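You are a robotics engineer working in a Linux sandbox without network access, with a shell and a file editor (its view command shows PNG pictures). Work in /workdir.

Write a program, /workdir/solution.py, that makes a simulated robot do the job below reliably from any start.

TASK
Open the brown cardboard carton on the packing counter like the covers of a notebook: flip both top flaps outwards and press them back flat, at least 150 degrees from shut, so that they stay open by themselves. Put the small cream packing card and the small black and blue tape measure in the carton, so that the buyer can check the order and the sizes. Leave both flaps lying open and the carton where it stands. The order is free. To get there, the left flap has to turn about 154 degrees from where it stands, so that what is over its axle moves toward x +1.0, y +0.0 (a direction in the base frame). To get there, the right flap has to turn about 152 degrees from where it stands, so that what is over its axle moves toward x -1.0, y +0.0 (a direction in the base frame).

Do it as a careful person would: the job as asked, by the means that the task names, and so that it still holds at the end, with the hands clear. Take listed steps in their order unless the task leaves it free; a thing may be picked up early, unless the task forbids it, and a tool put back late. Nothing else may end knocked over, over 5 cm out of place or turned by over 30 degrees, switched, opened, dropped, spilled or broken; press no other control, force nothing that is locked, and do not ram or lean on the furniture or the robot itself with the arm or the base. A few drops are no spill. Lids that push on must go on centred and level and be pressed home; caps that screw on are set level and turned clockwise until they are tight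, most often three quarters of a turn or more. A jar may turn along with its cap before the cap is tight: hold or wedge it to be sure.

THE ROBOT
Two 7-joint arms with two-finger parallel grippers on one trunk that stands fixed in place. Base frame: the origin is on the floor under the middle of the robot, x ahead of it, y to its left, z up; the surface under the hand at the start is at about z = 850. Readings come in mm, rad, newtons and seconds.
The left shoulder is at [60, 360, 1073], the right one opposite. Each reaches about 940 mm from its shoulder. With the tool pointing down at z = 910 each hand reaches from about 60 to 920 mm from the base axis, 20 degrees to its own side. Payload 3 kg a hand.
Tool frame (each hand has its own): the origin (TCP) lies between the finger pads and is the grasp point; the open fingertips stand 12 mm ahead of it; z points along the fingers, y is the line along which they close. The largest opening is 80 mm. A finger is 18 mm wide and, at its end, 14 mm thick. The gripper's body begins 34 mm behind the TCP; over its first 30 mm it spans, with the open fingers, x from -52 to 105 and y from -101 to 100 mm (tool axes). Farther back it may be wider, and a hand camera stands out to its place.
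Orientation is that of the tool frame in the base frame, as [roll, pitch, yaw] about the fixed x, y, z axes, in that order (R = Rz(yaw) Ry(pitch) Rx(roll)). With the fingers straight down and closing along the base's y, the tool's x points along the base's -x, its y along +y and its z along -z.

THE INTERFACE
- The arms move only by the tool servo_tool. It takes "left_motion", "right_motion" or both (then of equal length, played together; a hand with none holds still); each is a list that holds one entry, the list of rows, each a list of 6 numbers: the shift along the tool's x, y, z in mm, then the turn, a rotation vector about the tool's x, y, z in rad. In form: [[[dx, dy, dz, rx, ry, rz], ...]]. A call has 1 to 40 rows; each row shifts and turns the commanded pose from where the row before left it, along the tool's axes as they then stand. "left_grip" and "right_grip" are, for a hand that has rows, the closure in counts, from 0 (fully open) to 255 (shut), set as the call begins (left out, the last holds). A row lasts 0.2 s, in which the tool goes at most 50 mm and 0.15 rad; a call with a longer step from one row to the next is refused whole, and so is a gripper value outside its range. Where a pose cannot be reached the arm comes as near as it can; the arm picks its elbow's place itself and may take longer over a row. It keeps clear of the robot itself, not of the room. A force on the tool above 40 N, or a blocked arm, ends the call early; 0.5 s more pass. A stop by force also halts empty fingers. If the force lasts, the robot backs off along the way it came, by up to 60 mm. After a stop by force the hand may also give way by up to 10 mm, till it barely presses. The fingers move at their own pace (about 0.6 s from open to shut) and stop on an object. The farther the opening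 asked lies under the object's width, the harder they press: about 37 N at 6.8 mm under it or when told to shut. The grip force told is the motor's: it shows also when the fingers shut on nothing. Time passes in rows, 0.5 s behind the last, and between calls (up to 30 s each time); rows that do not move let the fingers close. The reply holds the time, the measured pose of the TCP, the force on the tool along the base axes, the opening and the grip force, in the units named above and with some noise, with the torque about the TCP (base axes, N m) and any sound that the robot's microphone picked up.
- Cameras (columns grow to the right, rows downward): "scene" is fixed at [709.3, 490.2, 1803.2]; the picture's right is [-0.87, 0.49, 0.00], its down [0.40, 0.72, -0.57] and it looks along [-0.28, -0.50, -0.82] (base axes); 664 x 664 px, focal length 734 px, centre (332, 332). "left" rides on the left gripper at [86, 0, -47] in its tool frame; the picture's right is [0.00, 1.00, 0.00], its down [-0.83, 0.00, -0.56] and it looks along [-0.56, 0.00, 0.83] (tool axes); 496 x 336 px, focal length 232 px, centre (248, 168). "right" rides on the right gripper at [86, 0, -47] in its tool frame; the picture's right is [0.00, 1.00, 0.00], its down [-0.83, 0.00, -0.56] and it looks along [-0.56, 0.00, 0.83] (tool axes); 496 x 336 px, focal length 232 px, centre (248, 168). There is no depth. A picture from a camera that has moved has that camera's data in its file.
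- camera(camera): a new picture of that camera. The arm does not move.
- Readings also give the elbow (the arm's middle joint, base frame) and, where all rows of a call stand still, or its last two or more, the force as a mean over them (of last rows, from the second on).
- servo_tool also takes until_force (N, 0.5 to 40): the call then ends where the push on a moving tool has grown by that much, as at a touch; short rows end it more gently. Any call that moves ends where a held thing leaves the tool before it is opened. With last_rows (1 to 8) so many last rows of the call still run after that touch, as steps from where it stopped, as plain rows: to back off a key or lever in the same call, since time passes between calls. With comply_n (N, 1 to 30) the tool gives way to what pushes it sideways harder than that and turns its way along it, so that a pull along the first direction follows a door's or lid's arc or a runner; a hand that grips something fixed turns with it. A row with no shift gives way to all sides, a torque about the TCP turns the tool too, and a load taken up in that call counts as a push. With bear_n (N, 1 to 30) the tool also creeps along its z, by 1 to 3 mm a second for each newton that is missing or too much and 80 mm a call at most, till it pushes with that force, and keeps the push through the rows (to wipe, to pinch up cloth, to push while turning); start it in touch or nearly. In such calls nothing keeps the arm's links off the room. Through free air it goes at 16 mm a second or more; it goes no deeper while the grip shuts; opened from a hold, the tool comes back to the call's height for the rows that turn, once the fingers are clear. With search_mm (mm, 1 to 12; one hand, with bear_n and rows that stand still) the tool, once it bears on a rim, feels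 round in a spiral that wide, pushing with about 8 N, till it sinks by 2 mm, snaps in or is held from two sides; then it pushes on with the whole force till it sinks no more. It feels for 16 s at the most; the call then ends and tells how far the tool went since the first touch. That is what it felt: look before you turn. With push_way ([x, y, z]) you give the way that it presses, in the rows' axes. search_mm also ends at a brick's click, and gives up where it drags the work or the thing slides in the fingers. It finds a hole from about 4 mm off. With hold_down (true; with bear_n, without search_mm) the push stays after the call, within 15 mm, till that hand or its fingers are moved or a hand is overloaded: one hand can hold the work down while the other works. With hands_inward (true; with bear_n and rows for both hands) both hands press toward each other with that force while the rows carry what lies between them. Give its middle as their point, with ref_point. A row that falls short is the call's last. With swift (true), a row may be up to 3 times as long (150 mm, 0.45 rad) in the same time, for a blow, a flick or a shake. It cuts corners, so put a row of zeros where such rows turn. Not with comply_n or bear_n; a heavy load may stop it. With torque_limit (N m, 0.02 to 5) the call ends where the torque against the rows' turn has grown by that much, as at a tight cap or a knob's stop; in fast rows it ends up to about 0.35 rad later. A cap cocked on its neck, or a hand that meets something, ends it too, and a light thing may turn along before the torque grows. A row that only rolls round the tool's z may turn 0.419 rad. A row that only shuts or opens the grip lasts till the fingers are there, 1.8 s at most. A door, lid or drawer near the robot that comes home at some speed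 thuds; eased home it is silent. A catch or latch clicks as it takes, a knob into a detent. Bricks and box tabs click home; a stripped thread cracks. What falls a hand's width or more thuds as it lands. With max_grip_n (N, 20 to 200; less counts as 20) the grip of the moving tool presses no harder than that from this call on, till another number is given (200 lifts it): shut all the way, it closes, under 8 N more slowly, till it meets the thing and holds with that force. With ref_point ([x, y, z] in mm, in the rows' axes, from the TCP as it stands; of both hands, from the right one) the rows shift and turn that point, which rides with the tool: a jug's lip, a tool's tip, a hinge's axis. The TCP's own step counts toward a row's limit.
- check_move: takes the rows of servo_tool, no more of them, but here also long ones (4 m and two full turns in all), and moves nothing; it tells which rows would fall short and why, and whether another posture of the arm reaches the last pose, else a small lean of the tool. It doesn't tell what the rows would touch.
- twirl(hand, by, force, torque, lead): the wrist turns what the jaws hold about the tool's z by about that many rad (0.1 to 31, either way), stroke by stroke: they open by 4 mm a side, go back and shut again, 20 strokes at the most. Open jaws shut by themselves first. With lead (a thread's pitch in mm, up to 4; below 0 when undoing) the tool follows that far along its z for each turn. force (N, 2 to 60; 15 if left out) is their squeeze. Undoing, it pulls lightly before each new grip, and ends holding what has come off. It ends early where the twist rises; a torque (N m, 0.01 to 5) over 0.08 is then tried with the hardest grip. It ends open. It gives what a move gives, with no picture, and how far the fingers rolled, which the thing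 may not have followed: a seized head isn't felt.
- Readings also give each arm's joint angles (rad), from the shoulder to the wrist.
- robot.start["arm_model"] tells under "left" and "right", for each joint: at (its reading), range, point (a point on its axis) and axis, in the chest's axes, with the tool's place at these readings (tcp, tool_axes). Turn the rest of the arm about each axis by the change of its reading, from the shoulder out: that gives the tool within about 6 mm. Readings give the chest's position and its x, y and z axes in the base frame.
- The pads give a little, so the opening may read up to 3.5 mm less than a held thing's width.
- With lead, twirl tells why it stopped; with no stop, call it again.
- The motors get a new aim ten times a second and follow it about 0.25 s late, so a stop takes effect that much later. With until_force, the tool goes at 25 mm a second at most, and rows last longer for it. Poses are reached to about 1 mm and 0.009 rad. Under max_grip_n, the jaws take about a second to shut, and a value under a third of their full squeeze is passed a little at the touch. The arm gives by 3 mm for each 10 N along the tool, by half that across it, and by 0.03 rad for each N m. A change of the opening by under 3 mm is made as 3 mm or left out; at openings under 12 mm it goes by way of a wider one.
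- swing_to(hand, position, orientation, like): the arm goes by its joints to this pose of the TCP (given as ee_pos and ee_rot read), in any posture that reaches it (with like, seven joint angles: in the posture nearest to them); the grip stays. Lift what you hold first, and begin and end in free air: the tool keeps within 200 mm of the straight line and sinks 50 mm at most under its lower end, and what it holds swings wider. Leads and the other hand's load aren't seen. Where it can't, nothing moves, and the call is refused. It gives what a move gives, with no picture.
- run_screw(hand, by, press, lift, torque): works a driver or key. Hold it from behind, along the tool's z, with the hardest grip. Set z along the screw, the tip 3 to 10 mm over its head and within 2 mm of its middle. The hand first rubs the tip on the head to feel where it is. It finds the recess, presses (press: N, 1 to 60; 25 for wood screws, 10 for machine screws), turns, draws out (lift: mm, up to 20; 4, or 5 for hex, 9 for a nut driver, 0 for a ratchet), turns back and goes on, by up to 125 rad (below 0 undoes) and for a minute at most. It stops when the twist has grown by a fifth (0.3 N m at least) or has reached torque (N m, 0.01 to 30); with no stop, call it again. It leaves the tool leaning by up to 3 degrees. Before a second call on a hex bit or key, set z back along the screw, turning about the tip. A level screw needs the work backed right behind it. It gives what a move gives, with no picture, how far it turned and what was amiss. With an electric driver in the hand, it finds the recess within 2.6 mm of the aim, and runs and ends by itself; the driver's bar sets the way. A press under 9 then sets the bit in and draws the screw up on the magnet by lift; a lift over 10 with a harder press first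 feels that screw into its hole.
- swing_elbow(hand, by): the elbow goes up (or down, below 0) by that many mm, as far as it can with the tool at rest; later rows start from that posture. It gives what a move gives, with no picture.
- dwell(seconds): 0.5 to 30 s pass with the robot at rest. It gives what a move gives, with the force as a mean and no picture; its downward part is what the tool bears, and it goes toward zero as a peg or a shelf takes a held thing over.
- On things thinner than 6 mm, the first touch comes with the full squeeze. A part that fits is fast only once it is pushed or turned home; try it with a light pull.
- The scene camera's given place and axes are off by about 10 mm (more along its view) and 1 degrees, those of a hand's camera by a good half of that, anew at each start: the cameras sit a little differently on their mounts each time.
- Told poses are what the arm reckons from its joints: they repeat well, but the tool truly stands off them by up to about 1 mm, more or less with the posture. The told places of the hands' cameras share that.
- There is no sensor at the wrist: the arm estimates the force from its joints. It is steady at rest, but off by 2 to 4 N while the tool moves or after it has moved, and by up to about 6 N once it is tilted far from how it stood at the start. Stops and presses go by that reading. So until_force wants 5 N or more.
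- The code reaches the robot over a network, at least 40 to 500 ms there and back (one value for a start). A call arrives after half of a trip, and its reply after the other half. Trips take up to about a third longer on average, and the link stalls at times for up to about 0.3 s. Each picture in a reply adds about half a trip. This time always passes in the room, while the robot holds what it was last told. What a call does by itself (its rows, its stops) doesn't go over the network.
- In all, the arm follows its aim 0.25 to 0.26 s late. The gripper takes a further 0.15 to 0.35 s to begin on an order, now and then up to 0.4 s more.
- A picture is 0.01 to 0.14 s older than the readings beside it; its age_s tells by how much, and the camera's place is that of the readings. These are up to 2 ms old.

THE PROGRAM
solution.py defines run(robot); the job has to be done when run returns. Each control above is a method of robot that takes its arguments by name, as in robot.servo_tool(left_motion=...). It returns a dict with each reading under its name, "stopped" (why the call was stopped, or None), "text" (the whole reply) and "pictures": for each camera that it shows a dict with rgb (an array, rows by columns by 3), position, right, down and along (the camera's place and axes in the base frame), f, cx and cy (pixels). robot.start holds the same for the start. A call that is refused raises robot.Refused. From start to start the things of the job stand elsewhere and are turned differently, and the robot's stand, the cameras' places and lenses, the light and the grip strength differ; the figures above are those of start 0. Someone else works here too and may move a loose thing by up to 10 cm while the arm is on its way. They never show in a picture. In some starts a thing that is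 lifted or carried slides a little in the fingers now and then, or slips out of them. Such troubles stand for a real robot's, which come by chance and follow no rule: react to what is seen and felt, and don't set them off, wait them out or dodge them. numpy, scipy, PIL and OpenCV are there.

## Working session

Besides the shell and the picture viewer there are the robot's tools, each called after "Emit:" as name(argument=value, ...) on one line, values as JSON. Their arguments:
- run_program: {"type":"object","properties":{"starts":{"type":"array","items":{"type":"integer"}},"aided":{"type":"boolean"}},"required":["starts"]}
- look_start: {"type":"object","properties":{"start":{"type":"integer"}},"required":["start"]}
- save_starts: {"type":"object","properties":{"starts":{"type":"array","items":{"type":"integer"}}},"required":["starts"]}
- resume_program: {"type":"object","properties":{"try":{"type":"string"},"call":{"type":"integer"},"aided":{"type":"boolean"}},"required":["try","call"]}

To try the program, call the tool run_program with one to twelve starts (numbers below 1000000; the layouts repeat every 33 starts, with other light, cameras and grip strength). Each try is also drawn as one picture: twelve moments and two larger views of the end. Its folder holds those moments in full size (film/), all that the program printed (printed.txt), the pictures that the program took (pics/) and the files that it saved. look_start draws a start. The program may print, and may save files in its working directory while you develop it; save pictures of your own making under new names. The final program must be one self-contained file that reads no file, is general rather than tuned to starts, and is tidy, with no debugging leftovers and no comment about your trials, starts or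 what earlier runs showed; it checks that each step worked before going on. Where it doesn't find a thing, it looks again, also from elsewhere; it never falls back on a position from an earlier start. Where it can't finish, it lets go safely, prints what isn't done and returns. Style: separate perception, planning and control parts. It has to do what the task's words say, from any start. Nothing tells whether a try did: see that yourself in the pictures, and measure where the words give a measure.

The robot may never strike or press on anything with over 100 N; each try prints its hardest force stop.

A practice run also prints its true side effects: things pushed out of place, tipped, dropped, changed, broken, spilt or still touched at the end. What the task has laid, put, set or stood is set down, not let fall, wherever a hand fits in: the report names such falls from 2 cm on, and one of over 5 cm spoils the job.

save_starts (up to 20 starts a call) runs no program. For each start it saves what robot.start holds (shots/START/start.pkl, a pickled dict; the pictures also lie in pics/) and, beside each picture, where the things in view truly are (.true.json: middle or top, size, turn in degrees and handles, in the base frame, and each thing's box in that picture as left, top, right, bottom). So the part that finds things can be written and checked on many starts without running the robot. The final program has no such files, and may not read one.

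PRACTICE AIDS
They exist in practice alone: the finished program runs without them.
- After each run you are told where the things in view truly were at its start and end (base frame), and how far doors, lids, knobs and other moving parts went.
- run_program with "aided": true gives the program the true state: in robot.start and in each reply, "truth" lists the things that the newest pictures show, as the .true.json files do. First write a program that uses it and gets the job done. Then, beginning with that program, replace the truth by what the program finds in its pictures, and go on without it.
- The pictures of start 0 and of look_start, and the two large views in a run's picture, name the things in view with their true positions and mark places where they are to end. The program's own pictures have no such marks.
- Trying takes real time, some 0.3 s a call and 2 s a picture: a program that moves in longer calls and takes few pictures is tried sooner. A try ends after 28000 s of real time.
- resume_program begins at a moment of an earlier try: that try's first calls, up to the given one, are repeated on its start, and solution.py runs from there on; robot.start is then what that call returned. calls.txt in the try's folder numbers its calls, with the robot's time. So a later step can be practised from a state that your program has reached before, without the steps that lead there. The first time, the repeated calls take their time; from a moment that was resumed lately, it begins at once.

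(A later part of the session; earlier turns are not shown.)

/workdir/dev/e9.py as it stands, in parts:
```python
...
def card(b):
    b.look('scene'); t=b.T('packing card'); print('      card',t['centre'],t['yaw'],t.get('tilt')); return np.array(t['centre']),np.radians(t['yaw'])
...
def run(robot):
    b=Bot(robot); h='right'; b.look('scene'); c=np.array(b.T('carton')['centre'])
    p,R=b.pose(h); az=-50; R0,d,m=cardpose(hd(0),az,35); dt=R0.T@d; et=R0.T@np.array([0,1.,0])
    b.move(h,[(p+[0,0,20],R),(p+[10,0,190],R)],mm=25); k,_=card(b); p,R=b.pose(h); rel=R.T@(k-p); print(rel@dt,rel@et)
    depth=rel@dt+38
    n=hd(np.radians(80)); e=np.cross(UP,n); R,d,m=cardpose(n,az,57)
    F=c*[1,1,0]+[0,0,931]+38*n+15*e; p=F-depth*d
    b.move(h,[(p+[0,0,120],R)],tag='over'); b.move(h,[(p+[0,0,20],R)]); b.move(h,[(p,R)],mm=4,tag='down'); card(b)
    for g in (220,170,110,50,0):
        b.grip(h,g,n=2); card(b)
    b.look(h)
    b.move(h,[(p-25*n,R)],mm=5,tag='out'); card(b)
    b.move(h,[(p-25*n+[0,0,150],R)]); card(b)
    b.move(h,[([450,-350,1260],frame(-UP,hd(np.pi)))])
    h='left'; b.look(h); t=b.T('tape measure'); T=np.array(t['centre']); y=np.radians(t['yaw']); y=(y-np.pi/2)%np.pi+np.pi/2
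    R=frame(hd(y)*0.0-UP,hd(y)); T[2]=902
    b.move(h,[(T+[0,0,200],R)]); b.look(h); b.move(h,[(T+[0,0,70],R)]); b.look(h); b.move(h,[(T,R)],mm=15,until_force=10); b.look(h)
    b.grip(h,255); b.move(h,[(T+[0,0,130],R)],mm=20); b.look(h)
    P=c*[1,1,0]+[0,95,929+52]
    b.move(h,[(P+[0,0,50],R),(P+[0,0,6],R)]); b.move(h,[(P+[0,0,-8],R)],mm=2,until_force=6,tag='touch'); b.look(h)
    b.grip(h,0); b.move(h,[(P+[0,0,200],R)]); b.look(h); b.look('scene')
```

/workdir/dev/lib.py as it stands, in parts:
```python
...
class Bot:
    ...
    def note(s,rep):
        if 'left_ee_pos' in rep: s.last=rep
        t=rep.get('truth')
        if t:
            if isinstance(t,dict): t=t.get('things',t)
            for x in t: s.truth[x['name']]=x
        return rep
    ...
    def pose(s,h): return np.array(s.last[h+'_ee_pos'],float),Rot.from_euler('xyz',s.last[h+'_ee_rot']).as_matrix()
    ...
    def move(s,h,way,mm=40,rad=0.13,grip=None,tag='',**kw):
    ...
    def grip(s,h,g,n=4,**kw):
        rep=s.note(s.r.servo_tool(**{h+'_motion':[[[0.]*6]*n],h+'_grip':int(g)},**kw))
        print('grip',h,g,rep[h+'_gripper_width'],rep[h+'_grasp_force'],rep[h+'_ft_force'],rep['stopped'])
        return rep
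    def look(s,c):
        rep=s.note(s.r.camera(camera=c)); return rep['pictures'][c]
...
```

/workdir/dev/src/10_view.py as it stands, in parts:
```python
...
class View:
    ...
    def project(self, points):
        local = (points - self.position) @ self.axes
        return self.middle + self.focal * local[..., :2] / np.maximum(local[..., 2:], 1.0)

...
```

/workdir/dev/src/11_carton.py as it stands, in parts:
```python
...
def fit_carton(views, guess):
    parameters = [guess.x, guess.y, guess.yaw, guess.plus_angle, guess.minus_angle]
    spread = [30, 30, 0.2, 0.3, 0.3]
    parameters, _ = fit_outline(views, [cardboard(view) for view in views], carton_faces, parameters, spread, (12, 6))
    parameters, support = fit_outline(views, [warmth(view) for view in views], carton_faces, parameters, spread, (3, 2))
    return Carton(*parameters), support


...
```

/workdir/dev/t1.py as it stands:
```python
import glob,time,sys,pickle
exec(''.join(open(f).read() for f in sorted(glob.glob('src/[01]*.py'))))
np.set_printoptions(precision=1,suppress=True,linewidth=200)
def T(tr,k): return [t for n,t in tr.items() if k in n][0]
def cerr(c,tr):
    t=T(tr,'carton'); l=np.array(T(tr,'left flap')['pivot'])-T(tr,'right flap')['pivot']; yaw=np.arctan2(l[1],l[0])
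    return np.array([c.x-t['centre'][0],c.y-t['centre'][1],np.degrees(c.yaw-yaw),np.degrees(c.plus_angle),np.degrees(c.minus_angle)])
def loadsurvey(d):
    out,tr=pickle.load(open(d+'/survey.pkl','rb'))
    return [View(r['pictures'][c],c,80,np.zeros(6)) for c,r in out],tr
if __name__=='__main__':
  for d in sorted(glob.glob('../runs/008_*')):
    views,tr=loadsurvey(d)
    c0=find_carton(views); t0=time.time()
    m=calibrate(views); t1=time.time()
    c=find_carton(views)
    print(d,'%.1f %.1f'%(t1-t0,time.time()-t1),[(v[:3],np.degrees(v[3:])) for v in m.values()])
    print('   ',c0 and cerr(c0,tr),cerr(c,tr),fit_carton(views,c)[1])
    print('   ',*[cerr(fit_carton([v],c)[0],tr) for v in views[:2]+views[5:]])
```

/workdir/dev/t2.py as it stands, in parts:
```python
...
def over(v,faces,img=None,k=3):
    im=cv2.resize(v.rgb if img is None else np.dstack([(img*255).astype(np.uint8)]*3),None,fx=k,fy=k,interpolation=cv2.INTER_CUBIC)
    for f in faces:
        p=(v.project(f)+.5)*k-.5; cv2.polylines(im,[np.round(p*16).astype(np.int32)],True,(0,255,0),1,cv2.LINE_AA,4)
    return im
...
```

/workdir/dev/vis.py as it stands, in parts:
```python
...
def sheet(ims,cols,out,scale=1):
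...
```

View /workdir/dev/a.png

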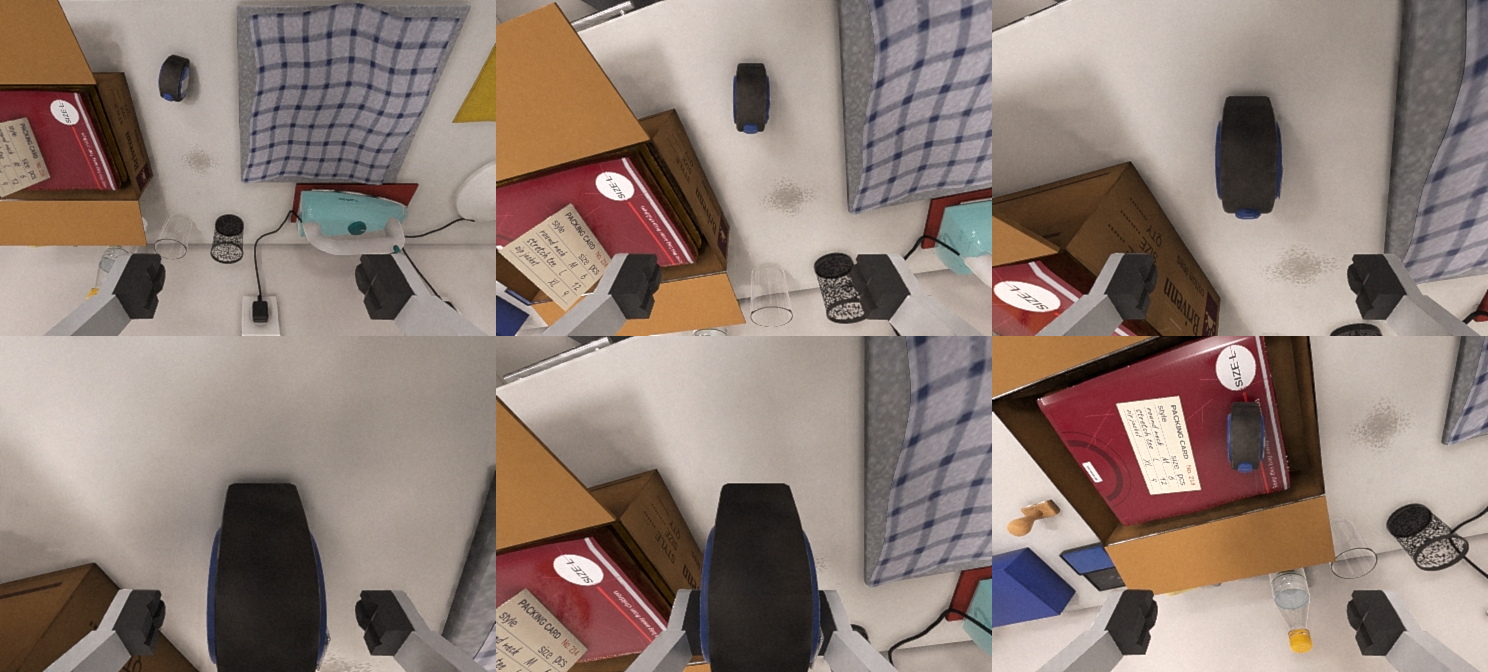

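```bash
cd /workdir; python3 - <<'E'
s=open('dev/e9.py').read()
a=s.index('    for g in (220'); b=s.index("    b.move(h,[([450,-350")
s=s[:a]+'''    b.grip(h,0,n=2); card(b); b.look(h)
    b.move(h,[(p-25*n,R)],mm=5,tag='out'); card(b)
    b.move(h,[(p-25*n+[0,0,150],R)]); card(b)
    robot.dwell(seconds=3)
'''
open('dev/e10.py','w').write(s)
E
cat dev/lib.py dev/e10.py > solution.py
```

```text
(no output)
```

Emit:
resume_program(try="010_start0", call=47, aided=true)

```text
start 0: the program ran to its end; ended at 102 s after 15 calls; force stops 0; side effects: none; picture: runs/012_start0/film.png
truly, at the start (base frame, mm): left flap middle [582.0, 100.0, 952.0], turned to 10.8 degrees (shut 0.0, open 170.0); right flap middle [458.0, 100.0, 954.0], turned to 12.9 degrees (shut 0.0, open 170.0); packing card middle [410.0, -320.0, 850.0], turned -90.0 degrees; unsealed red-marked Brivenn t-shirt carton middle [520.0, 100.0, 895.0], turned -180.0 degrees; tape measure middle [413.0, 384.0, 883.0], turned -16.0 degrees; rubber stamp middle [580.0, -230.0, 889.0], turned -90.0 degrees; lid middle [800.0, 200.0, 1060.0], turned -90.0 degrees; bagged t-shirt middle [518.0, 98.0, 917.0]; ink pad middle [760.0, -220.0, 858.0], turned -90.0 degrees
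truly, at the end (base frame, mm): left flap middle [697.0, 100.0, 953.0], turned to 167.6 degrees (shut 0.0, open 170.0); right flap middle [347.0, 100.0, 951.0], turned to 170.0 degrees (shut 0.0, open 170.0); packing card middle [522.0, 94.0, 930.0], turned -7.0 degrees; unsealed red-marked Brivenn t-shirt carton middle [522.0, 100.0, 895.0], turned -180.0 degrees; tape measure middle [413.0, 384.0, 883.0], turned -16.0 degrees; bagged t-shirt middle [519.0, 98.0, 917.0]; bagged t-shirt middle [520.0, 101.0, 892.0]; bagged t-shirt middle [521.0, 103.0, 867.0]; lid middle [800.0, 200.0, 1060.0], turned -90.0 degrees; water bottle middle [800.0, 200.0, 956.0], turned -90.0 degrees; rubber stamp middle [580.0, -230.0, 889.0], turned -90.0 degrees; tape dispenser middle [810.0, -20.0, 886.0], turned -90.0 degrees; handkerchief middle [479.0, 682.0, 863.0], its own corners [[654.0, 498.0, 865.0], [658.0, 834.0, 862.0], [323.0, 852.0, 864.0], [319.0, 515.0, 863.0]], 100% lying open; tabletop ironing board middle [480.0, 680.0, 856.0], turned 90.0 degrees
truly, parts that move: left flap turns from 0 (shut) to 170 (open) degrees: 10.8 at the start, 10.8 to 167.6 on the way, 167.6 at the end; right flap turns from 0 (shut) to 170 (open) degrees: 12.9 at the start, 12.9 to 170 on the way, 170 at the end; cash box key turns from 0 (shut) to 90 (open) degrees: 0 at the start, 0 to 0 on the way, 0 at the end; top packing counter drawer slides from 0 (shut) to 488 (open) mm: 0 at the start, 0 to 0 on the way, 0 at the end
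 right t 84.8 p [ 304.3 -250.1 1084.1] err [-0.1  1.5  0.2] F [-0.2, 1.4, -3.6] w 0.0 
      card [336.0, -265.0, 1062.0] -90.0 35
38.34735099550195 -15.64574280173002
over right t 88.0 p [ 506.2   98.8 1113.9] err [-0.4 -0.3 -1.1] F [-1.1, 1.9, -3.9] w 0.0 
 right t 89.3 p [ 506.6  100.  1015.6] err [-0.   0.9  0.6] F [-0.7, 4.4, -2.0] w 0.0 
down right t 91.3 p [507.   98.5 994.4] err [ 0.4 -0.6 -0.6] F [-1.4, 0.9, -1.3] w 0.0 
      card [526.0, 117.0, 962.0] -11.0 57
grip right 0 79.9 0.2 [-1.6, 1.0, -1.6] None
      card [524.0, 100.0, 948.0] -8.0 30
out right t 95.8 p [502.2  74.5 994.5] err [-0.1  0.  -0.5] F [0.2, 1.5, -1.5] w 79.9 
      card [522.0, 94.0, 930.0] -7.0 0
 right t 97.6 p [ 502.1   74.2 1145.2] err [-0.2 -0.3  0.2] F [-0.7, 2.8, -1.5] w 79.9 
      card [522.0, 94.0, 930.0] -7.0 0
```

```bash
cd /workdir/dev; python3 - <<'E'
from t1 import *
from vis import sheet
ims=[];ks=[]
for d in sorted(glob.glob('../runs/008_*')):
    views,tr=loadsurvey(d); t=T(tr,'tape measure'); k=T(tr,'packing card')
    for v in [views[i] for i in (0,2,4,6)]:
        u=v.project(np.array(t['centre'],float)).astype(int); im=cv2.copyMakeBorder(v.rgb,200,200,200,200,0)
        ims.append(cv2.resize(im[u[1]+170:u[1]+230,u[0]+170:u[0]+230],None,fx=3,fy=3,interpolation=cv2.INTER_CUBIC))
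    for v in [views[i] for i in (1,3,5,7)]:
        u=v.project(np.array(k['centre'],float)).astype(int); im=cv2.copyMakeBorder(v.rgb,200,200,200,200,0)
        ims.append(cv2.resize(im[u[1]+155:u[1]+245,u[0]+155:u[0]+245],None,fx=2,fy=2,interpolation=cv2.INTER_CUBIC))
sheet(ims,8,'a.png')
E
```

```text
(no output)
```

View /workdir/dev/a.png

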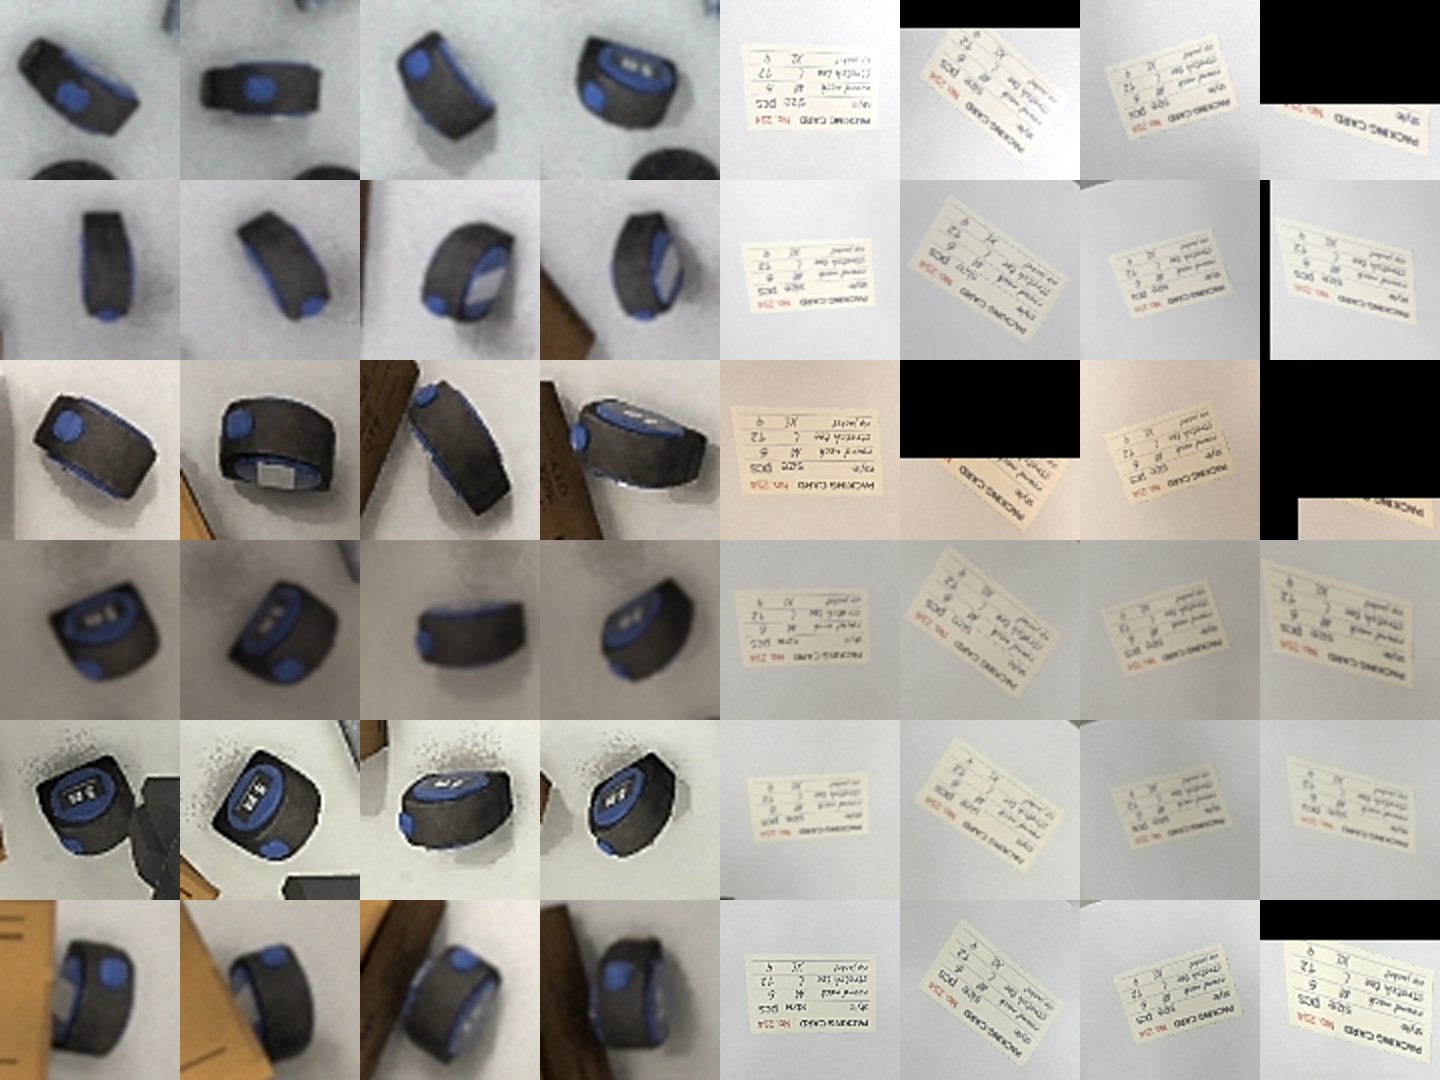

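```bash
cd /workdir/dev; mkdir -p old; cp -r src old/src1; cat > src/00_head.py <<'E'
"""Open the carton and put the tape measure and the packing card in it.

The order of work is: the flap away from the tape measure, the tape measure, the other flap (which
might have covered it), the card. A flap is hooked with the shut fingers and swung over. The card is
slid part way over the counter's edge, scooped up by its faces and let down on the lower finger.

Units are mm, rad and N, in the robot's base frame unless said otherwise.
"""
import itertools
from collections import Counter
from dataclasses import dataclass, replace
from typing import NamedTuple

import cv2
import numpy as np
from scipy import ndimage
from scipy.optimize import least_squares
from scipy.spatial.transform import Rotation

deg = np.radians
AHEAD, LEFT, UP = np.eye(3)
HANDS = ("left", "right")

# The counter and the things of the job.
TOP = 850.0
HANDLE_DEPTH, HANDLE_TOP = 40.0, TOP - 48   # the cupboard handles below the counter's edge
HALF_WIDTH, HALF_LENGTH = 118.5, 185.0      # the carton, across and along its hinges
RIM, HINGE, SHIRTS = TOP + 89, TOP + 91, TOP + 79
SHIRTS_HALF_WIDTH, SHIRTS_HALF_LENGTH = 108.0, 138.0
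FLAP_WIDTH, FLAP_HALF_LENGTH, BOARD = 114.0, 183.0, 3.0
FLAP_OPEN = deg(157)                        # the 150 degrees asked for, and a margin for measuring
CARD_LENGTH, CARD_WIDTH = 127.0, 76.0
TAPE_LENGTH, TAPE_THICKNESS, TAPE_HEIGHT = 72.0, 32.0, 67.0

# The hand, in its tool frame.
SHUT, WIDE = 0.0, 80.0
TIP, FINGER_HALF_WIDTH = 12.0, 9.0
CAMERA_PLACE = np.array([86.0, 0.0, -47.0])
CAMERA_PITCH = deg(34.3)
CAMERA_AXES = np.array([[0.0, -np.cos(CAMERA_PITCH), -np.sin(CAMERA_PITCH)],
                        [1.0, 0.0, 0.0],
                        [0.0, -np.sin(CAMERA_PITCH), np.cos(CAMERA_PITCH)]])


class Setback(Exception):
    """A step did not work out; the job takes stock and goes on from what it then sees."""


# ======================================================================================
# Geometry
# ======================================================================================

def unit(vector):
    return vector / np.linalg.norm(vector, axis=-1, keepdims=True)


def heading(yaw):
    return np.array([np.cos(yaw), np.sin(yaw), 0.0])


def folded(yaw):
    """The same line's direction, within a quarter turn of 0."""
    return (yaw + np.pi / 2) % np.pi - np.pi / 2


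def turn(rotation_vector):
    return Rotation.from_rotvec(rotation_vector).as_matrix()


def frame(z, x):
    """The axes whose z is given and whose x is as near to the given one as it can be."""
    z = unit(z)
    x = unit(x - z * (x @ z))
    return np.column_stack([x, np.cross(z, x), z])


def at_height(point, z):
    return np.array([point[0], point[1], z])


def rectangle(middle, half_a, half_b):
    return np.array([middle + i * half_a + j * half_b for i, j in ((-1, -1), (1, -1), (1, 1), (-1, 1))])


def patch(corners, pitch=10.0):
    """A grid of points on a parallelogram."""
    side_a, side_b = corners[1] - corners[0], corners[3] - corners[0]
    a, b = (np.linspace(0, 1, int(np.linalg.norm(side) / pitch) + 2) for side in (side_a, side_b))
    return (corners[0] + a[:, None, None] * side_a + b[None, :, None] * side_b).reshape(-1, 3)


class Pose(NamedTuple):
    position: np.ndarray
    axes: np.ndarray

    def shifted(self, shift):
        return Pose(self.position + shift, self.axes)

    def turn_to(self, other):
        """The rotation vector, in this pose's axes, that leads to the other's axes."""
        return Rotation.from_matrix(self.axes.T @ other.axes).as_rotvec()

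    def distance(self, other):
        """A measure in mm of both shift and turn."""
        return np.linalg.norm(other.position - self.position) + 100 * np.linalg.norm(self.turn_to(other))


def in_steps(path, step, angle):
    """The poses that divide a path into steps no longer than these, without its first."""
    poses = []
    for a, b in zip(path, path[1:]):
        shift, twist = b.position - a.position, a.turn_to(b)
        count = int(max(np.linalg.norm(shift) / step, np.linalg.norm(twist) / angle)) + 1
        poses += [Pose(a.position + shift * part, a.axes @ turn(twist * part))
                  for part in np.arange(1, count + 1) / count]
    return poses


@dataclass(frozen=True)
class Carton:
    """Flap `side` (+1 or -1) has its hinge at side * HALF_WIDTH along `across`."""
    x: float
    y: float
    yaw: float
    plus_angle: float
    minus_angle: float

    @property
    def across(self):
        return heading(self.yaw)

    @property
    def along(self):
        return heading(self.yaw + np.pi / 2)

    def point(self, across, along, z):
        return np.array([self.x, self.y, z]) + across * self.across + along * self.along

    def local(self, points):
        """Coordinates across and along, from the middle."""
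        return (points - self.point(0, 0, 0)) @ np.column_stack([self.across, self.along])

    def angle(self, side):
        return self.plus_angle if side > 0 else self.minus_angle

    def with_angle(self, side, angle):
        return replace(self, **{"plus_angle" if side > 0 else "minus_angle": angle})

    def flap(self, side):
        half = FLAP_WIDTH / 2 * (UP * np.sin(self.angle(side)) - side * self.across * np.cos(self.angle(side)))
        return rectangle(self.point(side * HALF_WIDTH, 0, HINGE) + half, half, FLAP_HALF_LENGTH * self.along)

    def holds(self, thing):
        """Whether a thing lies within the walls, and not on a flap."""
        across, along = self.local(thing.middle)
        return abs(across) < HALF_WIDTH and abs(along) < HALF_LENGTH and self.angle(across) > deg(60)

    def points(self):
        foot = rectangle(self.point(0, 0, TOP), HALF_WIDTH * self.across, HALF_LENGTH * self.along)
        rim = foot + (RIM - TOP) * UP
        faces = [np.array([foot[i - 1], foot[i], rim[i], rim[i - 1]]) for i in range(4)]
        faces += [self.flap(side) + BOARD / 2 * UP for side in (-1, 1)]
        faces += [rectangle(self.point(0, 0, SHIRTS), SHIRTS_HALF_WIDTH * self.across, SHIRTS_HALF_LENGTH * self.along)]
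        return np.concatenate([patch(face, 12.0) for face in faces])


@dataclass(frozen=True)
class Card:
    """It lies flat at height `level`; `yaw` is the direction of its short sides."""
    x: float
    y: float
    yaw: float
    level: float

    @property
    def middle(self):
        return np.array([self.x, self.y, self.level + 0.5])

    def hull(self):
        return rectangle(self.middle, CARD_WIDTH / 2 * heading(self.yaw), CARD_LENGTH / 2 * heading(self.yaw + np.pi / 2))


@dataclass(frozen=True)
class Tape:
    """The D-shaped case stands on its flat base or lies on a side; `yaw` is the direction of its length."""
    x: float
    y: float
    yaw: float
    level: float
    upright: bool

    @property
    def middle(self):
        return np.array([self.x, self.y, self.level + (TAPE_HEIGHT if self.upright else TAPE_THICKNESS) / 2])

    def hull(self):
        arc = [(np.cos(angle), np.sin(angle)) for angle in np.linspace(0, np.pi, 9)]
        profile = np.array(arc + [(-1, -1), (1, -1)]) * [TAPE_LENGTH / 2 - 1, TAPE_HEIGHT / 2]
        sideways = heading(self.yaw + np.pi / 2)
        crown, normal = (UP, sideways) if self.upright else (sideways, UP)
        face = self.middle + profile @ np.array([heading(self.yaw), crown])
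        return np.concatenate([face + side * (TAPE_THICKNESS / 2 - 1.5) * normal for side in (-1, 1)])


@dataclass
class Scene:
    """What is known of the room. A thing that is None has to be looked for."""
    edge: float
    wall: float
    carton: Carton
    clutter: np.ndarray
    card: Card = None
    tape: Tape = None


E
cat > src/10_view.py <<'E'
# ======================================================================================
# Perception
# ======================================================================================

def sample(image, pixels):
    """The image's values at a two-dimensional array of pixels; 0 outside of it."""
    return cv2.remap(image, pixels.astype(np.float32), None, cv2.INTER_LINEAR)


def ramp(value, low, high):
    return np.clip((value - low) / (high - low), 0.0, 1.0).astype(np.float32)


class Lens(NamedTuple):
    """How a hand camera differs from its data: a shift and a turn in its axes, and its colour cast."""
    mount: np.ndarray = np.zeros(6)
    tint: np.ndarray = np.ones(3)


class View:
    """A hand camera's picture, with its colours scaled so that the counter's white is (1, 1, 1)."""

    def __init__(self, picture, hand, opening, lens):
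        self.rgb = cv2.GaussianBlur(np.asarray(picture["rgb"], np.float32), (0, 0), 0.7)
        self.hand, self.focal = hand, float(picture["f"])
        self.middle = np.array([picture["cx"], picture["cy"]]) - 0.5
        told_axes = np.column_stack([picture[name] for name in ("right", "down", "along")])
        self.told = Pose(np.array(picture["position"], float), Rotation.from_matrix(told_axes).as_matrix())
        self.clear = self._clear_of_fingers(opening)
        self.pale = self.rgb[(self.rgb.min(2) > np.maximum(0.7 * self.rgb.max(2), 70)) & (self.clear > 0)]
        self.white = np.percentile(self.pale.max(1), 60) if len(self.pale) > 3000 else 220.0
        self.mount(lens.mount)
        self.balance(lens.tint)

    def mount(self, mount):
        self.position = self.told.position + self.told.axes @ mount[:3]
        self.axes = self.told.axes @ turn(mount[3:])

    def balance(self, tint):
        self.colour = (self.rgb / (self.white * tint)).astype(np.float32)

    def _clear_of_fingers(self, opening):
        """1 where the picture shows the room, 0 where it may show the hand's own fingers."""
        clear = np.ones(self.rgb.shape[:2], np.float32)
        for side in (-1, 1):
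            corners = np.array([(x, side * (opening / 2 + y), z) for x in (-16, 16)
                                for y, z in ((-8, 17), (22, 17), (-8, -16), (40, -34), (-2, -34))])
            local = (corners - CAMERA_PLACE) @ CAMERA_AXES
            pixels = self.middle + self.focal * local[:, :2] / local[:, 2:]
            cv2.fillConvexPoly(clear, cv2.convexHull(pixels.astype(np.int32)), 0.0)
        return clear

    def project(self, points):
        local = (points - self.position) @ self.axes
        return self.middle + self.focal * local[..., :2] / np.maximum(local[..., 2:], 1.0)

    def rays(self, pixels):
        flat = (pixels - self.middle) / self.focal
        return np.concatenate([flat, np.ones_like(flat[..., :1])], axis=-1) @ self.axes.T

    def on_level(self, pixels, z):
        rays = self.rays(pixels)
        return self.position + rays * (z - self.position[2]) / np.minimum(rays[..., 2:], -0.05)

    def pixels_per_mm(self, point):
        return self.focal / np.linalg.norm(point - self.position)


def colour_cast(views):
    pale = np.concatenate([view.pale[view.pale.max(1) > 0.8 * view.white] for view in views])
    pale = pale[pale.max(1) < 250]
    if len(pale) < 1000:
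        return np.ones(3)
    tint = np.median(pale / pale.max(1, keepdims=True), axis=0)
    return tint / tint.max()


def shared_features(views):
    """For each pair of views: both, and the pixels at which they show the same features."""
    sift = cv2.SIFT_create(contrastThreshold=0.015)
    features = []
    for view in views:
        keys, descriptors = sift.detectAndCompute(view.rgb.mean(2).astype(np.uint8), view.clear.astype(np.uint8))
        if len(keys) > 1:
            features.append((view, np.array([key.pt for key in keys]) - 0.25, descriptors))
    pairs = []
    for (view_a, pixels_a, marks_a), (view_b, pixels_b, marks_b) in itertools.combinations(features, 2):
        matches = cv2.BFMatcher().knnMatch(marks_a, marks_b, k=2)
        good = np.array([(a.queryIdx, a.trainIdx) for a, b in matches if a.distance < 0.75 * b.distance])
        if len(good) and np.linalg.norm(view_a.position - view_b.position) > 40:
            pairs.append((view_a, view_b, pixels_a[good[:, 0]], pixels_b[good[:, 1]]))
    return pairs


def calibrate(views):
    """Find both hands' lenses, such that the rays of shared features meet, and apply them to the views."""
    pairs = shared_features(views)
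    spread = np.array([5.0] * 3 + [deg(0.5)] * 3)

    def mounts(scaled):
        return dict(zip(HANDS, scaled.reshape(2, 6) * spread))

    def misses(scaled):
        for view in views:
            view.mount(mounts(scaled)[view.hand])
        result = [0.5 * scaled]
        for a, b, pixels_a, pixels_b in pairs:
            rays_a, rays_b, base = a.rays(pixels_a), b.rays(pixels_b), b.position - a.position
            plane_a, plane_b = np.cross(base, rays_a), np.cross(base, rays_b)
            slope = np.hypot(np.linalg.norm(plane_a @ b.axes[:, :2], axis=1),
                             np.linalg.norm(plane_b @ a.axes[:, :2], axis=1))
            result.append(a.focal * np.sum(plane_a * rays_b, axis=1) / slope)
        return np.concatenate(result)

    scaled = np.zeros(12)
    for tolerance in (3.0, 1.0, 0.4):
        scaled = least_squares(misses, scaled, loss="cauchy", f_scale=tolerance).x
    lenses = {hand: Lens(mount, colour_cast([view for view in views if view.hand == hand]))
              for hand, mount in mounts(scaled).items()}
    for view in views:
        view.mount(lenses[view.hand].mount)
        view.balance(lenses[view.hand].tint)
    return lenses


E
cat > src/11_things.py <<'E'
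def warmth(view):
    """High on cardboard and on the card; linear in the colours, so that blur does not shift its edges."""
    return view.colour[..., 1] - view.colour[..., 2]


def cardboard(view):
    red, green, blue = np.moveaxis(view.colour, 2, 0)
    return ramp((red - blue) / (red + 0.12), 0.12, 0.5) * ramp((green - blue) / (red + 0.12), 0.02, 0.1)


def cream(view):
    red, green, blue = np.moveaxis(view.colour, 2, 0)
    yellow = ramp((green - blue) / (green + 0.05), 0.015, 0.06) * ramp(blue / (red + 0.01), 0.55, 0.7)
    return cv2.morphologyEx(yellow * ramp(green, 0.35, 0.55), cv2.MORPH_CLOSE, np.ones((5, 5)))


def black_or_blue(view):
    red, _, blue = np.moveaxis(view.colour, 2, 0)
    return ramp(red, 0.65, 0.35) * ramp((red - blue) / (red + 0.12), 0.35, 0.15)


def blueness(view):
    red, _, blue = np.moveaxis(view.colour, 2, 0)
    return ramp((blue - red) / (blue + 0.1), 0.15, 0.35)


def silhouette(view, hull):
    """Points along the outline of a convex body, as weights on its corners, and the outline's normals there."""
    pixels = view.project(hull)
    ring = cv2.convexHull(pixels.astype(np.float32), returnPoints=False)[:, 0]
    corners, weights, normals = np.eye(len(hull)), [], []
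    for i, j in zip(ring, np.roll(ring, -1)):
        count = int(np.sqrt(np.linalg.norm(hull[j] - hull[i])))
        part = (np.arange(count)[:, None] + 0.5) / count
        weights.append((1 - part) * corners[i] + part * corners[j])
        normals.append(np.tile(unit(pixels[j] - pixels[i] + 1e-9)[::-1] * [1, -1], (count, 1)))
    return np.concatenate(weights), np.concatenate(normals)


def across_outline(view, image, points, normals, steps):
    """The image at these steps (in pixels) out from each point of an outline, and which points are in view."""
    lines = view.project(points)[:, None] + normals[:, None] * steps[:, None]
    return sample(image, lines), sample(view.clear, lines).min(1) > 0.99


def stands_out(views, images, hull, margin):
    """By how much the images are higher just inside of a body's outline than just outside."""
    falls = []
    for view, image in zip(views, images):
        weights, normals = silhouette(view, hull)
        steps = np.array([-1, 1]) * max(margin * view.pixels_per_mm(hull.mean(0)), 2.0)
        values, seen = across_outline(view, image, weights @ hull, normals, steps)
        falls.append((values[:, 0] - values[:, 1])[seen])
    falls = np.concatenate(falls)
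    return falls.sum() / (len(falls) + 10)


def edge_offsets(view, image, points, normals, reach):
    """How far out from each point the image falls off, whether it does, and whether the point is in view."""
    reach = np.ceil(max(reach * view.pixels_per_mm(points.mean(0)), 2.0))
    steps = np.arange(-reach - 2, reach + 2.1, 0.5)
    profile, seen = across_outline(view, image, points, normals, steps)
    fall = profile[:, :-8] - profile[:, 8:]
    best = np.argmax(fall * (1 - 0.2 * np.abs(steps[4:-4]) / reach), axis=1)
    window = profile[np.arange(len(points))[:, None], best[:, None] + np.arange(9)]
    drops = np.maximum(window[:, :-1] - window[:, 1:], 0) + 1e-6
    offsets = steps[best] + drops @ (np.arange(8) + 0.5) * 0.5 / drops.sum(1)
    return offsets, seen & (window[:, 0] - window[:, -1] > np.maximum(0.35 * window[:, 0], 0.03)), seen


def fit_outline(views, images, guess, spreads, hulls_of, reaches):
    """Change the fields of `guess` that `spreads` names, till its outline lies on the images' edges.

    Gives the result and the share of its outline in view that lies on an edge.
    """
    first, spread = np.array([getattr(guess, name) for name in spreads]), np.array(list(spreads.values()))

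    def model(scaled):
        return replace(guess, **dict(zip(spreads, first + scaled * spread)))

    def misses(scaled, targets):
        hulls = hulls_of(model(scaled))
        return np.concatenate([scaled] + [np.sum((view.project(weights @ hulls[part]) - pixels) * normals, axis=1)
                                          for view, part, weights, pixels, normals in targets])

    scaled = np.zeros(len(spreads))
    for reach in reaches:
        targets, in_view = [], 0
        for (view, image), (part, hull) in itertools.product(zip(views, images), enumerate(hulls_of(model(scaled)))):
            weights, normals = silhouette(view, hull)
            offsets, found, seen = edge_offsets(view, image, weights @ hull, normals, reach)
            pixels = view.project(weights @ hull) + offsets[:, None] * normals
            targets.append((view, part, weights[found], pixels[found], normals[found]))
            in_view += seen.sum()
        scaled = least_squares(misses, scaled, args=(targets,), loss="cauchy", f_scale=reach / 5).x
    tolerance = max(1.5, 2.5 * max(view.pixels_per_mm(hulls_of(guess)[0].mean(0)) for view in views))
    return model(scaled), np.sum(np.abs(misses(scaled, targets)[len(spreads):]) < tolerance) / max(in_view, 30)


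def level_grid(low, high, pitch, z):
    x, y = np.meshgrid(np.arange(low[0], high[0], pitch), np.arange(low[1], high[1], pitch), indexing="ij")
    return np.stack([x, y, np.full(x.shape, z)], axis=-1)


def blobs(views, images, low, high, z, least_width):
    """The patches that the images agree on at a height, each as x, y, short side, long side, yaw of the short side."""
    pitch = 3.0
    grid = level_grid(low, high, pitch, z)
    total, count = 0.0, 0.0
    for view, image in zip(views, images):
        pixels = view.project(grid)
        seen = sample(view.clear, pixels) > 0.99
        total, count = total + sample(image, pixels) * seen, count + seen
    mask = ndimage.binary_closing(total > 0.55 * np.maximum(count, 1), iterations=3)
    labels, number = ndimage.label(ndimage.binary_opening(mask, iterations=int(least_width / pitch / 2)))
    result = []
    for label in range(1, number + 1):
        (x, y), (a, b), angle = cv2.minAreaRect(grid[labels == label][:, :2].astype(np.float32))
        result.append((x, y, min(a, b), max(a, b), folded(deg(angle) + (np.pi / 2 if a > b else 0))))
    return result


def best_fit(fits, least_support):
    thing, support = max(fits, key=lambda fit: fit[1], default=(None, 0.0))
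    return thing if support > least_support else None


def fit_carton(views, guess):
    images = [warmth(view) for view in views]
    for side in (-1, 1):
        choices = [guess.with_angle(side, angle) for angle in deg(np.arange(0, 171, 5))]
        guess = max(choices, key=lambda carton, side=side: stands_out(views, images, carton.flap(side), 8.0))
    spreads = {"x": 30, "y": 30, "yaw": 0.2, "plus_angle": 0.3, "minus_angle": 0.3}
    return fit_outline(views, images, guess, spreads, lambda carton: [carton.flap(1), carton.flap(-1)], (16, 8, 4, 4))


def find_carton(views, last=None):
    """The carton with its flaps' angles: near where it was last seen, or else wherever it stands."""
    carton = best_fit([fit_carton(views, last)], 0.55) if last else None
    if carton:
        return carton
    guesses = []
    for x, y, short, long, yaw in blobs(views, [cardboard(view) for view in views], (100, -700), (1150, 800), HINGE + 8, 40):
        if long > 300:
            yaw = last.yaw + folded(yaw - last.yaw) if last and short < 300 else last.yaw if last else yaw
            guesses += [Carton(*(np.array([x, y]) + shift * heading(yaw)[:2]), yaw, 0.2, 0.2)
                        for shift in (np.array([0, -0.5, 0.5, -1, 1, -1.5, 1.5]) * FLAP_WIDTH if last else [0])]
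    return best_fit([fit_carton(views, guess) for guess in guesses], 0.45)


def fit_card(views, guess):
    images = [cv2.morphologyEx(warmth(view), cv2.MORPH_CLOSE, np.ones((5, 5))) for view in views]
    card, support = fit_outline(views, images, guess, {"x": 30, "y": 30, "yaw": 0.3}, lambda card: [card.hull()], (18, 9, 4, 4))
    return replace(card, yaw=folded(card.yaw)), support


def places(scene):
    """Where a loose thing may lie, as corners and height: on the counter, and in or on the carton."""
    middle = scene.carton.point(0, 0, 0)[:2]
    return [((scene.edge, -900), (scene.wall, 900), TOP), (middle - 300, middle + 300, SHIRTS)]


def find_card(views, scene, last=None):
    card = best_fit([fit_card(views, last)], 0.6) if last else None
    if card:
        return card
    images = [cream(view) for view in views]
    guesses = [Card(x, y, yaw, level) for low, high, level in places(scene)
               for x, y, short, long, yaw in blobs(views, images, low, high, level, 25) if 70 < long < 170 and short < 110]
    return best_fit([fit_card(views, guess) for guess in guesses
                     if (guess.level == SHIRTS) == scene.carton.holds(guess)], 0.5)


def fit_tape(views, images, guess):
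    spreads = {"x": 30, "y": 30, "yaw": 0.5, "level": 10 if len(views) > 1 else 0.01}
    return fit_outline(views, images, guess, spreads, lambda tape: [tape.hull()], (10, 6, 4, 4))


def shows_blue(views, tape):
    points = tape.middle + (tape.hull() - tape.middle) * np.linspace(0.1, 1, 10)[:, None, None]
    return max(sample(blueness(view), view.project(points)).mean() for view in views) > 0.02


def find_tape(views, scene, last=None):
    images = [black_or_blue(view) for view in views]
    tape = best_fit([fit_tape(views, images, last)], 0.7) if last else None
    if tape:
        return tape
    fits = []
    for (low, high, level), upright in itertools.product(places(scene), (True, False)):
        for x, y, _, long, _ in blobs(views, images, low, high, Tape(0, 0, 0, level, upright).middle[2], 15):
            choices = [Tape(x, y, yaw, level, upright) for yaw in deg(np.arange(0, 180 if upright else 360, 20))]
            if 35 < long < 130 and shows_blue(views, choices[0]):
                guess = max(choices, key=lambda tape: stands_out(views, images, tape.hull(), 5.0))
                fits.append(fit_tape(views, images, guess))
    return best_fit(fits, 0.55)


E
rm src/11_carton.py
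cat > src/12_room.py <<'E'
def find_counter(views):
    """The x of the counter's front edge and of the wall behind it, or None."""
    pitch = 2.0
    grid = level_grid((150, -650), (1250, 500), pitch, TOP)
    steps, ridges = [], []
    for view in views:
        pixels = view.project(grid)
        seen = ndimage.minimum_filter1d(sample(view.clear, pixels), 15, axis=0) > 0.99
        level = np.log(sample(view.colour.mean(2), pixels) + 0.1)
        step = ndimage.gaussian_filter1d(level, 1.0, axis=0, order=1)
        ridge = ndimage.gaussian_filter1d(level, 2.0, axis=0, order=2)
        steps.append(np.where(seen, np.clip(step, -0.03, 0.03), np.nan))
        ridges.append(np.where(seen, np.clip(ridge, -0.004, 0.004), np.nan))
    x = grid[:, 0, 0]

    def profile(images):
        stack = np.concatenate(images, axis=1)
        return np.nansum(stack, axis=1) / (np.isfinite(stack).sum(1) + 100)

    front = profile(steps) * (x < 650)
    if front.max() < 0.008:
        return None
    near = np.abs(x - x[front.argmax()]) <= 3 * pitch
    edge = np.average(x[near], weights=np.maximum(front[near] - 0.5 * front.max(), 0))
    return edge, x[np.argmax(profile(ridges) * (x > edge + 400))]


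def agreement(views, images, grid):
    """How well the fine detail of the images matches at each point of a level grid."""
    total, own, count = 0.0, 0.0, 0.0
    for view, image in zip(views, images):
        pixels = view.project(grid)
        seen = cv2.blur(sample(view.clear, pixels), (9, 9)) > 0.99
        detail = sample(image, pixels)
        detail -= cv2.blur(detail, (7, 7))
        detail *= (seen / np.sqrt(cv2.blur((detail ** 2).sum(2), (7, 7)) + 0.02 ** 2))[..., None]
        total, own, count = total + detail, own + (detail ** 2).sum(2), count + seen
    shared = cv2.blur((total ** 2).sum(2) - own, (7, 7)) / np.maximum(count * (count - 1), 1)
    return np.where(count >= 3, shared - 0.6 / np.maximum(count, 1), 0).astype(np.float32)


def find_clutter(views, edge, wall):
    """Points on what stands on the counter: where the views agree, and most see nothing better along their rays."""
    pitch, low = 3.0, np.array([edge + 10, -750])
    grids = [level_grid(low, (wall - 20, 800), pitch, z) for z in TOP + np.arange(0, 250, 8.0)]
    images = [np.log(view.colour + 0.15) @ np.array([[0.33, 0.7], [0.33, 0], [0.33, -0.7]], np.float32) for view in views]
    scores = [agreement(views, images, grid) for grid in grids]
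    points = np.concatenate([grid[score > 0.2] for grid, score in zip(grids, scores)])
    values = np.concatenate([score[score > 0.2] for score in scores])
    votes = np.zeros(len(points))
    for view in views:
        rows, columns = view.clear.shape
        pixels = np.mgrid[:columns:2, :rows:2].T
        best = np.max([sample(score, (view.on_level(pixels, grid[0, 0, 2])[..., 1::-1] - low[::-1]) / pitch)
                       for grid, score in zip(grids, scores)], axis=0)
        at = (view.project(points) / 2).T[::-1]
        rival = ndimage.map_coordinates(best * view.clear[::2, ::2], at, order=1)
        votes += (rival > 0) * np.where(values > 0.85 * rival, 1.0, -2.0)
    return points[(votes > 0) & (points[:, 2] > TOP + 10)]


E
cat > e11.py <<'E'
def camera_pose(position, target, yaw):
    along = unit(target - position); up = unit(heading(yaw) - along * (heading(yaw) @ along))
    axes = frame(along, np.cross(-up, along)) @ CAMERA_AXES.T
    return position - axes @ CAMERA_PLACE, axes
def run(robot):
    b=Bot(robot); out=[(c,dict(robot.start['pictures'][c]),80) for c in HANDS]
    E=b.T('packing card')['centre'][0]-114; X,Y=b.T('carton')['centre'][:2]
    S=[(((400,170,1340),(600,140),180),((400,-360,1330),(560,-290),180)),
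       (((550,Y+100,1340),(E+350,Y+150),150),((550,Y-430,1330),(E+260,Y-370),215)),
       (((550,Y+380,1340),(E+360,Y+260),205),((550,Y-150,1340),(E+350,Y-170),165)),
       (((380,Y+330,1320),(E+300,Y+260),175),((380,Y-170,1320),(E+300,Y-120),195)),
       (((min(X-130,480),Y+370,1340),(X+30,Y+60),125),((min(X-130,480),Y-370,1340),(X+30,Y-60),235))]
    for pair in S:
        L,R=[camera_pose(np.array(c,float),np.array([*t,TOP]),deg(y)) for c,t,y in pair]
        l=b.rows('left',[L]); r=b.rows('right',[R]); n=max(len(l),len(r))
        l+=[[0.]*6]*(n-len(l)); r+=[[0.]*6]*(n-len(r))
        rep=b.note(b.r.servo_tool(left_motion=[l],right_motion=[r],left_grip=255,right_grip=255))
        e=np.linalg.norm(b.pose('left')[0]-L[0]),np.linalg.norm(b.pose('right')[0]-R[0])
        if max(e)>5 or rep['stopped']: print(pair,e,rep['stopped'])
        for c in HANDS: out.append((c,dict(b.look(c)),0))
    pickle.dump((out,b.truth),open('survey.pkl','wb'))
E
cat src/00_head.py lib.py e11.py > ../solution.py
```

```text
(no output)
```

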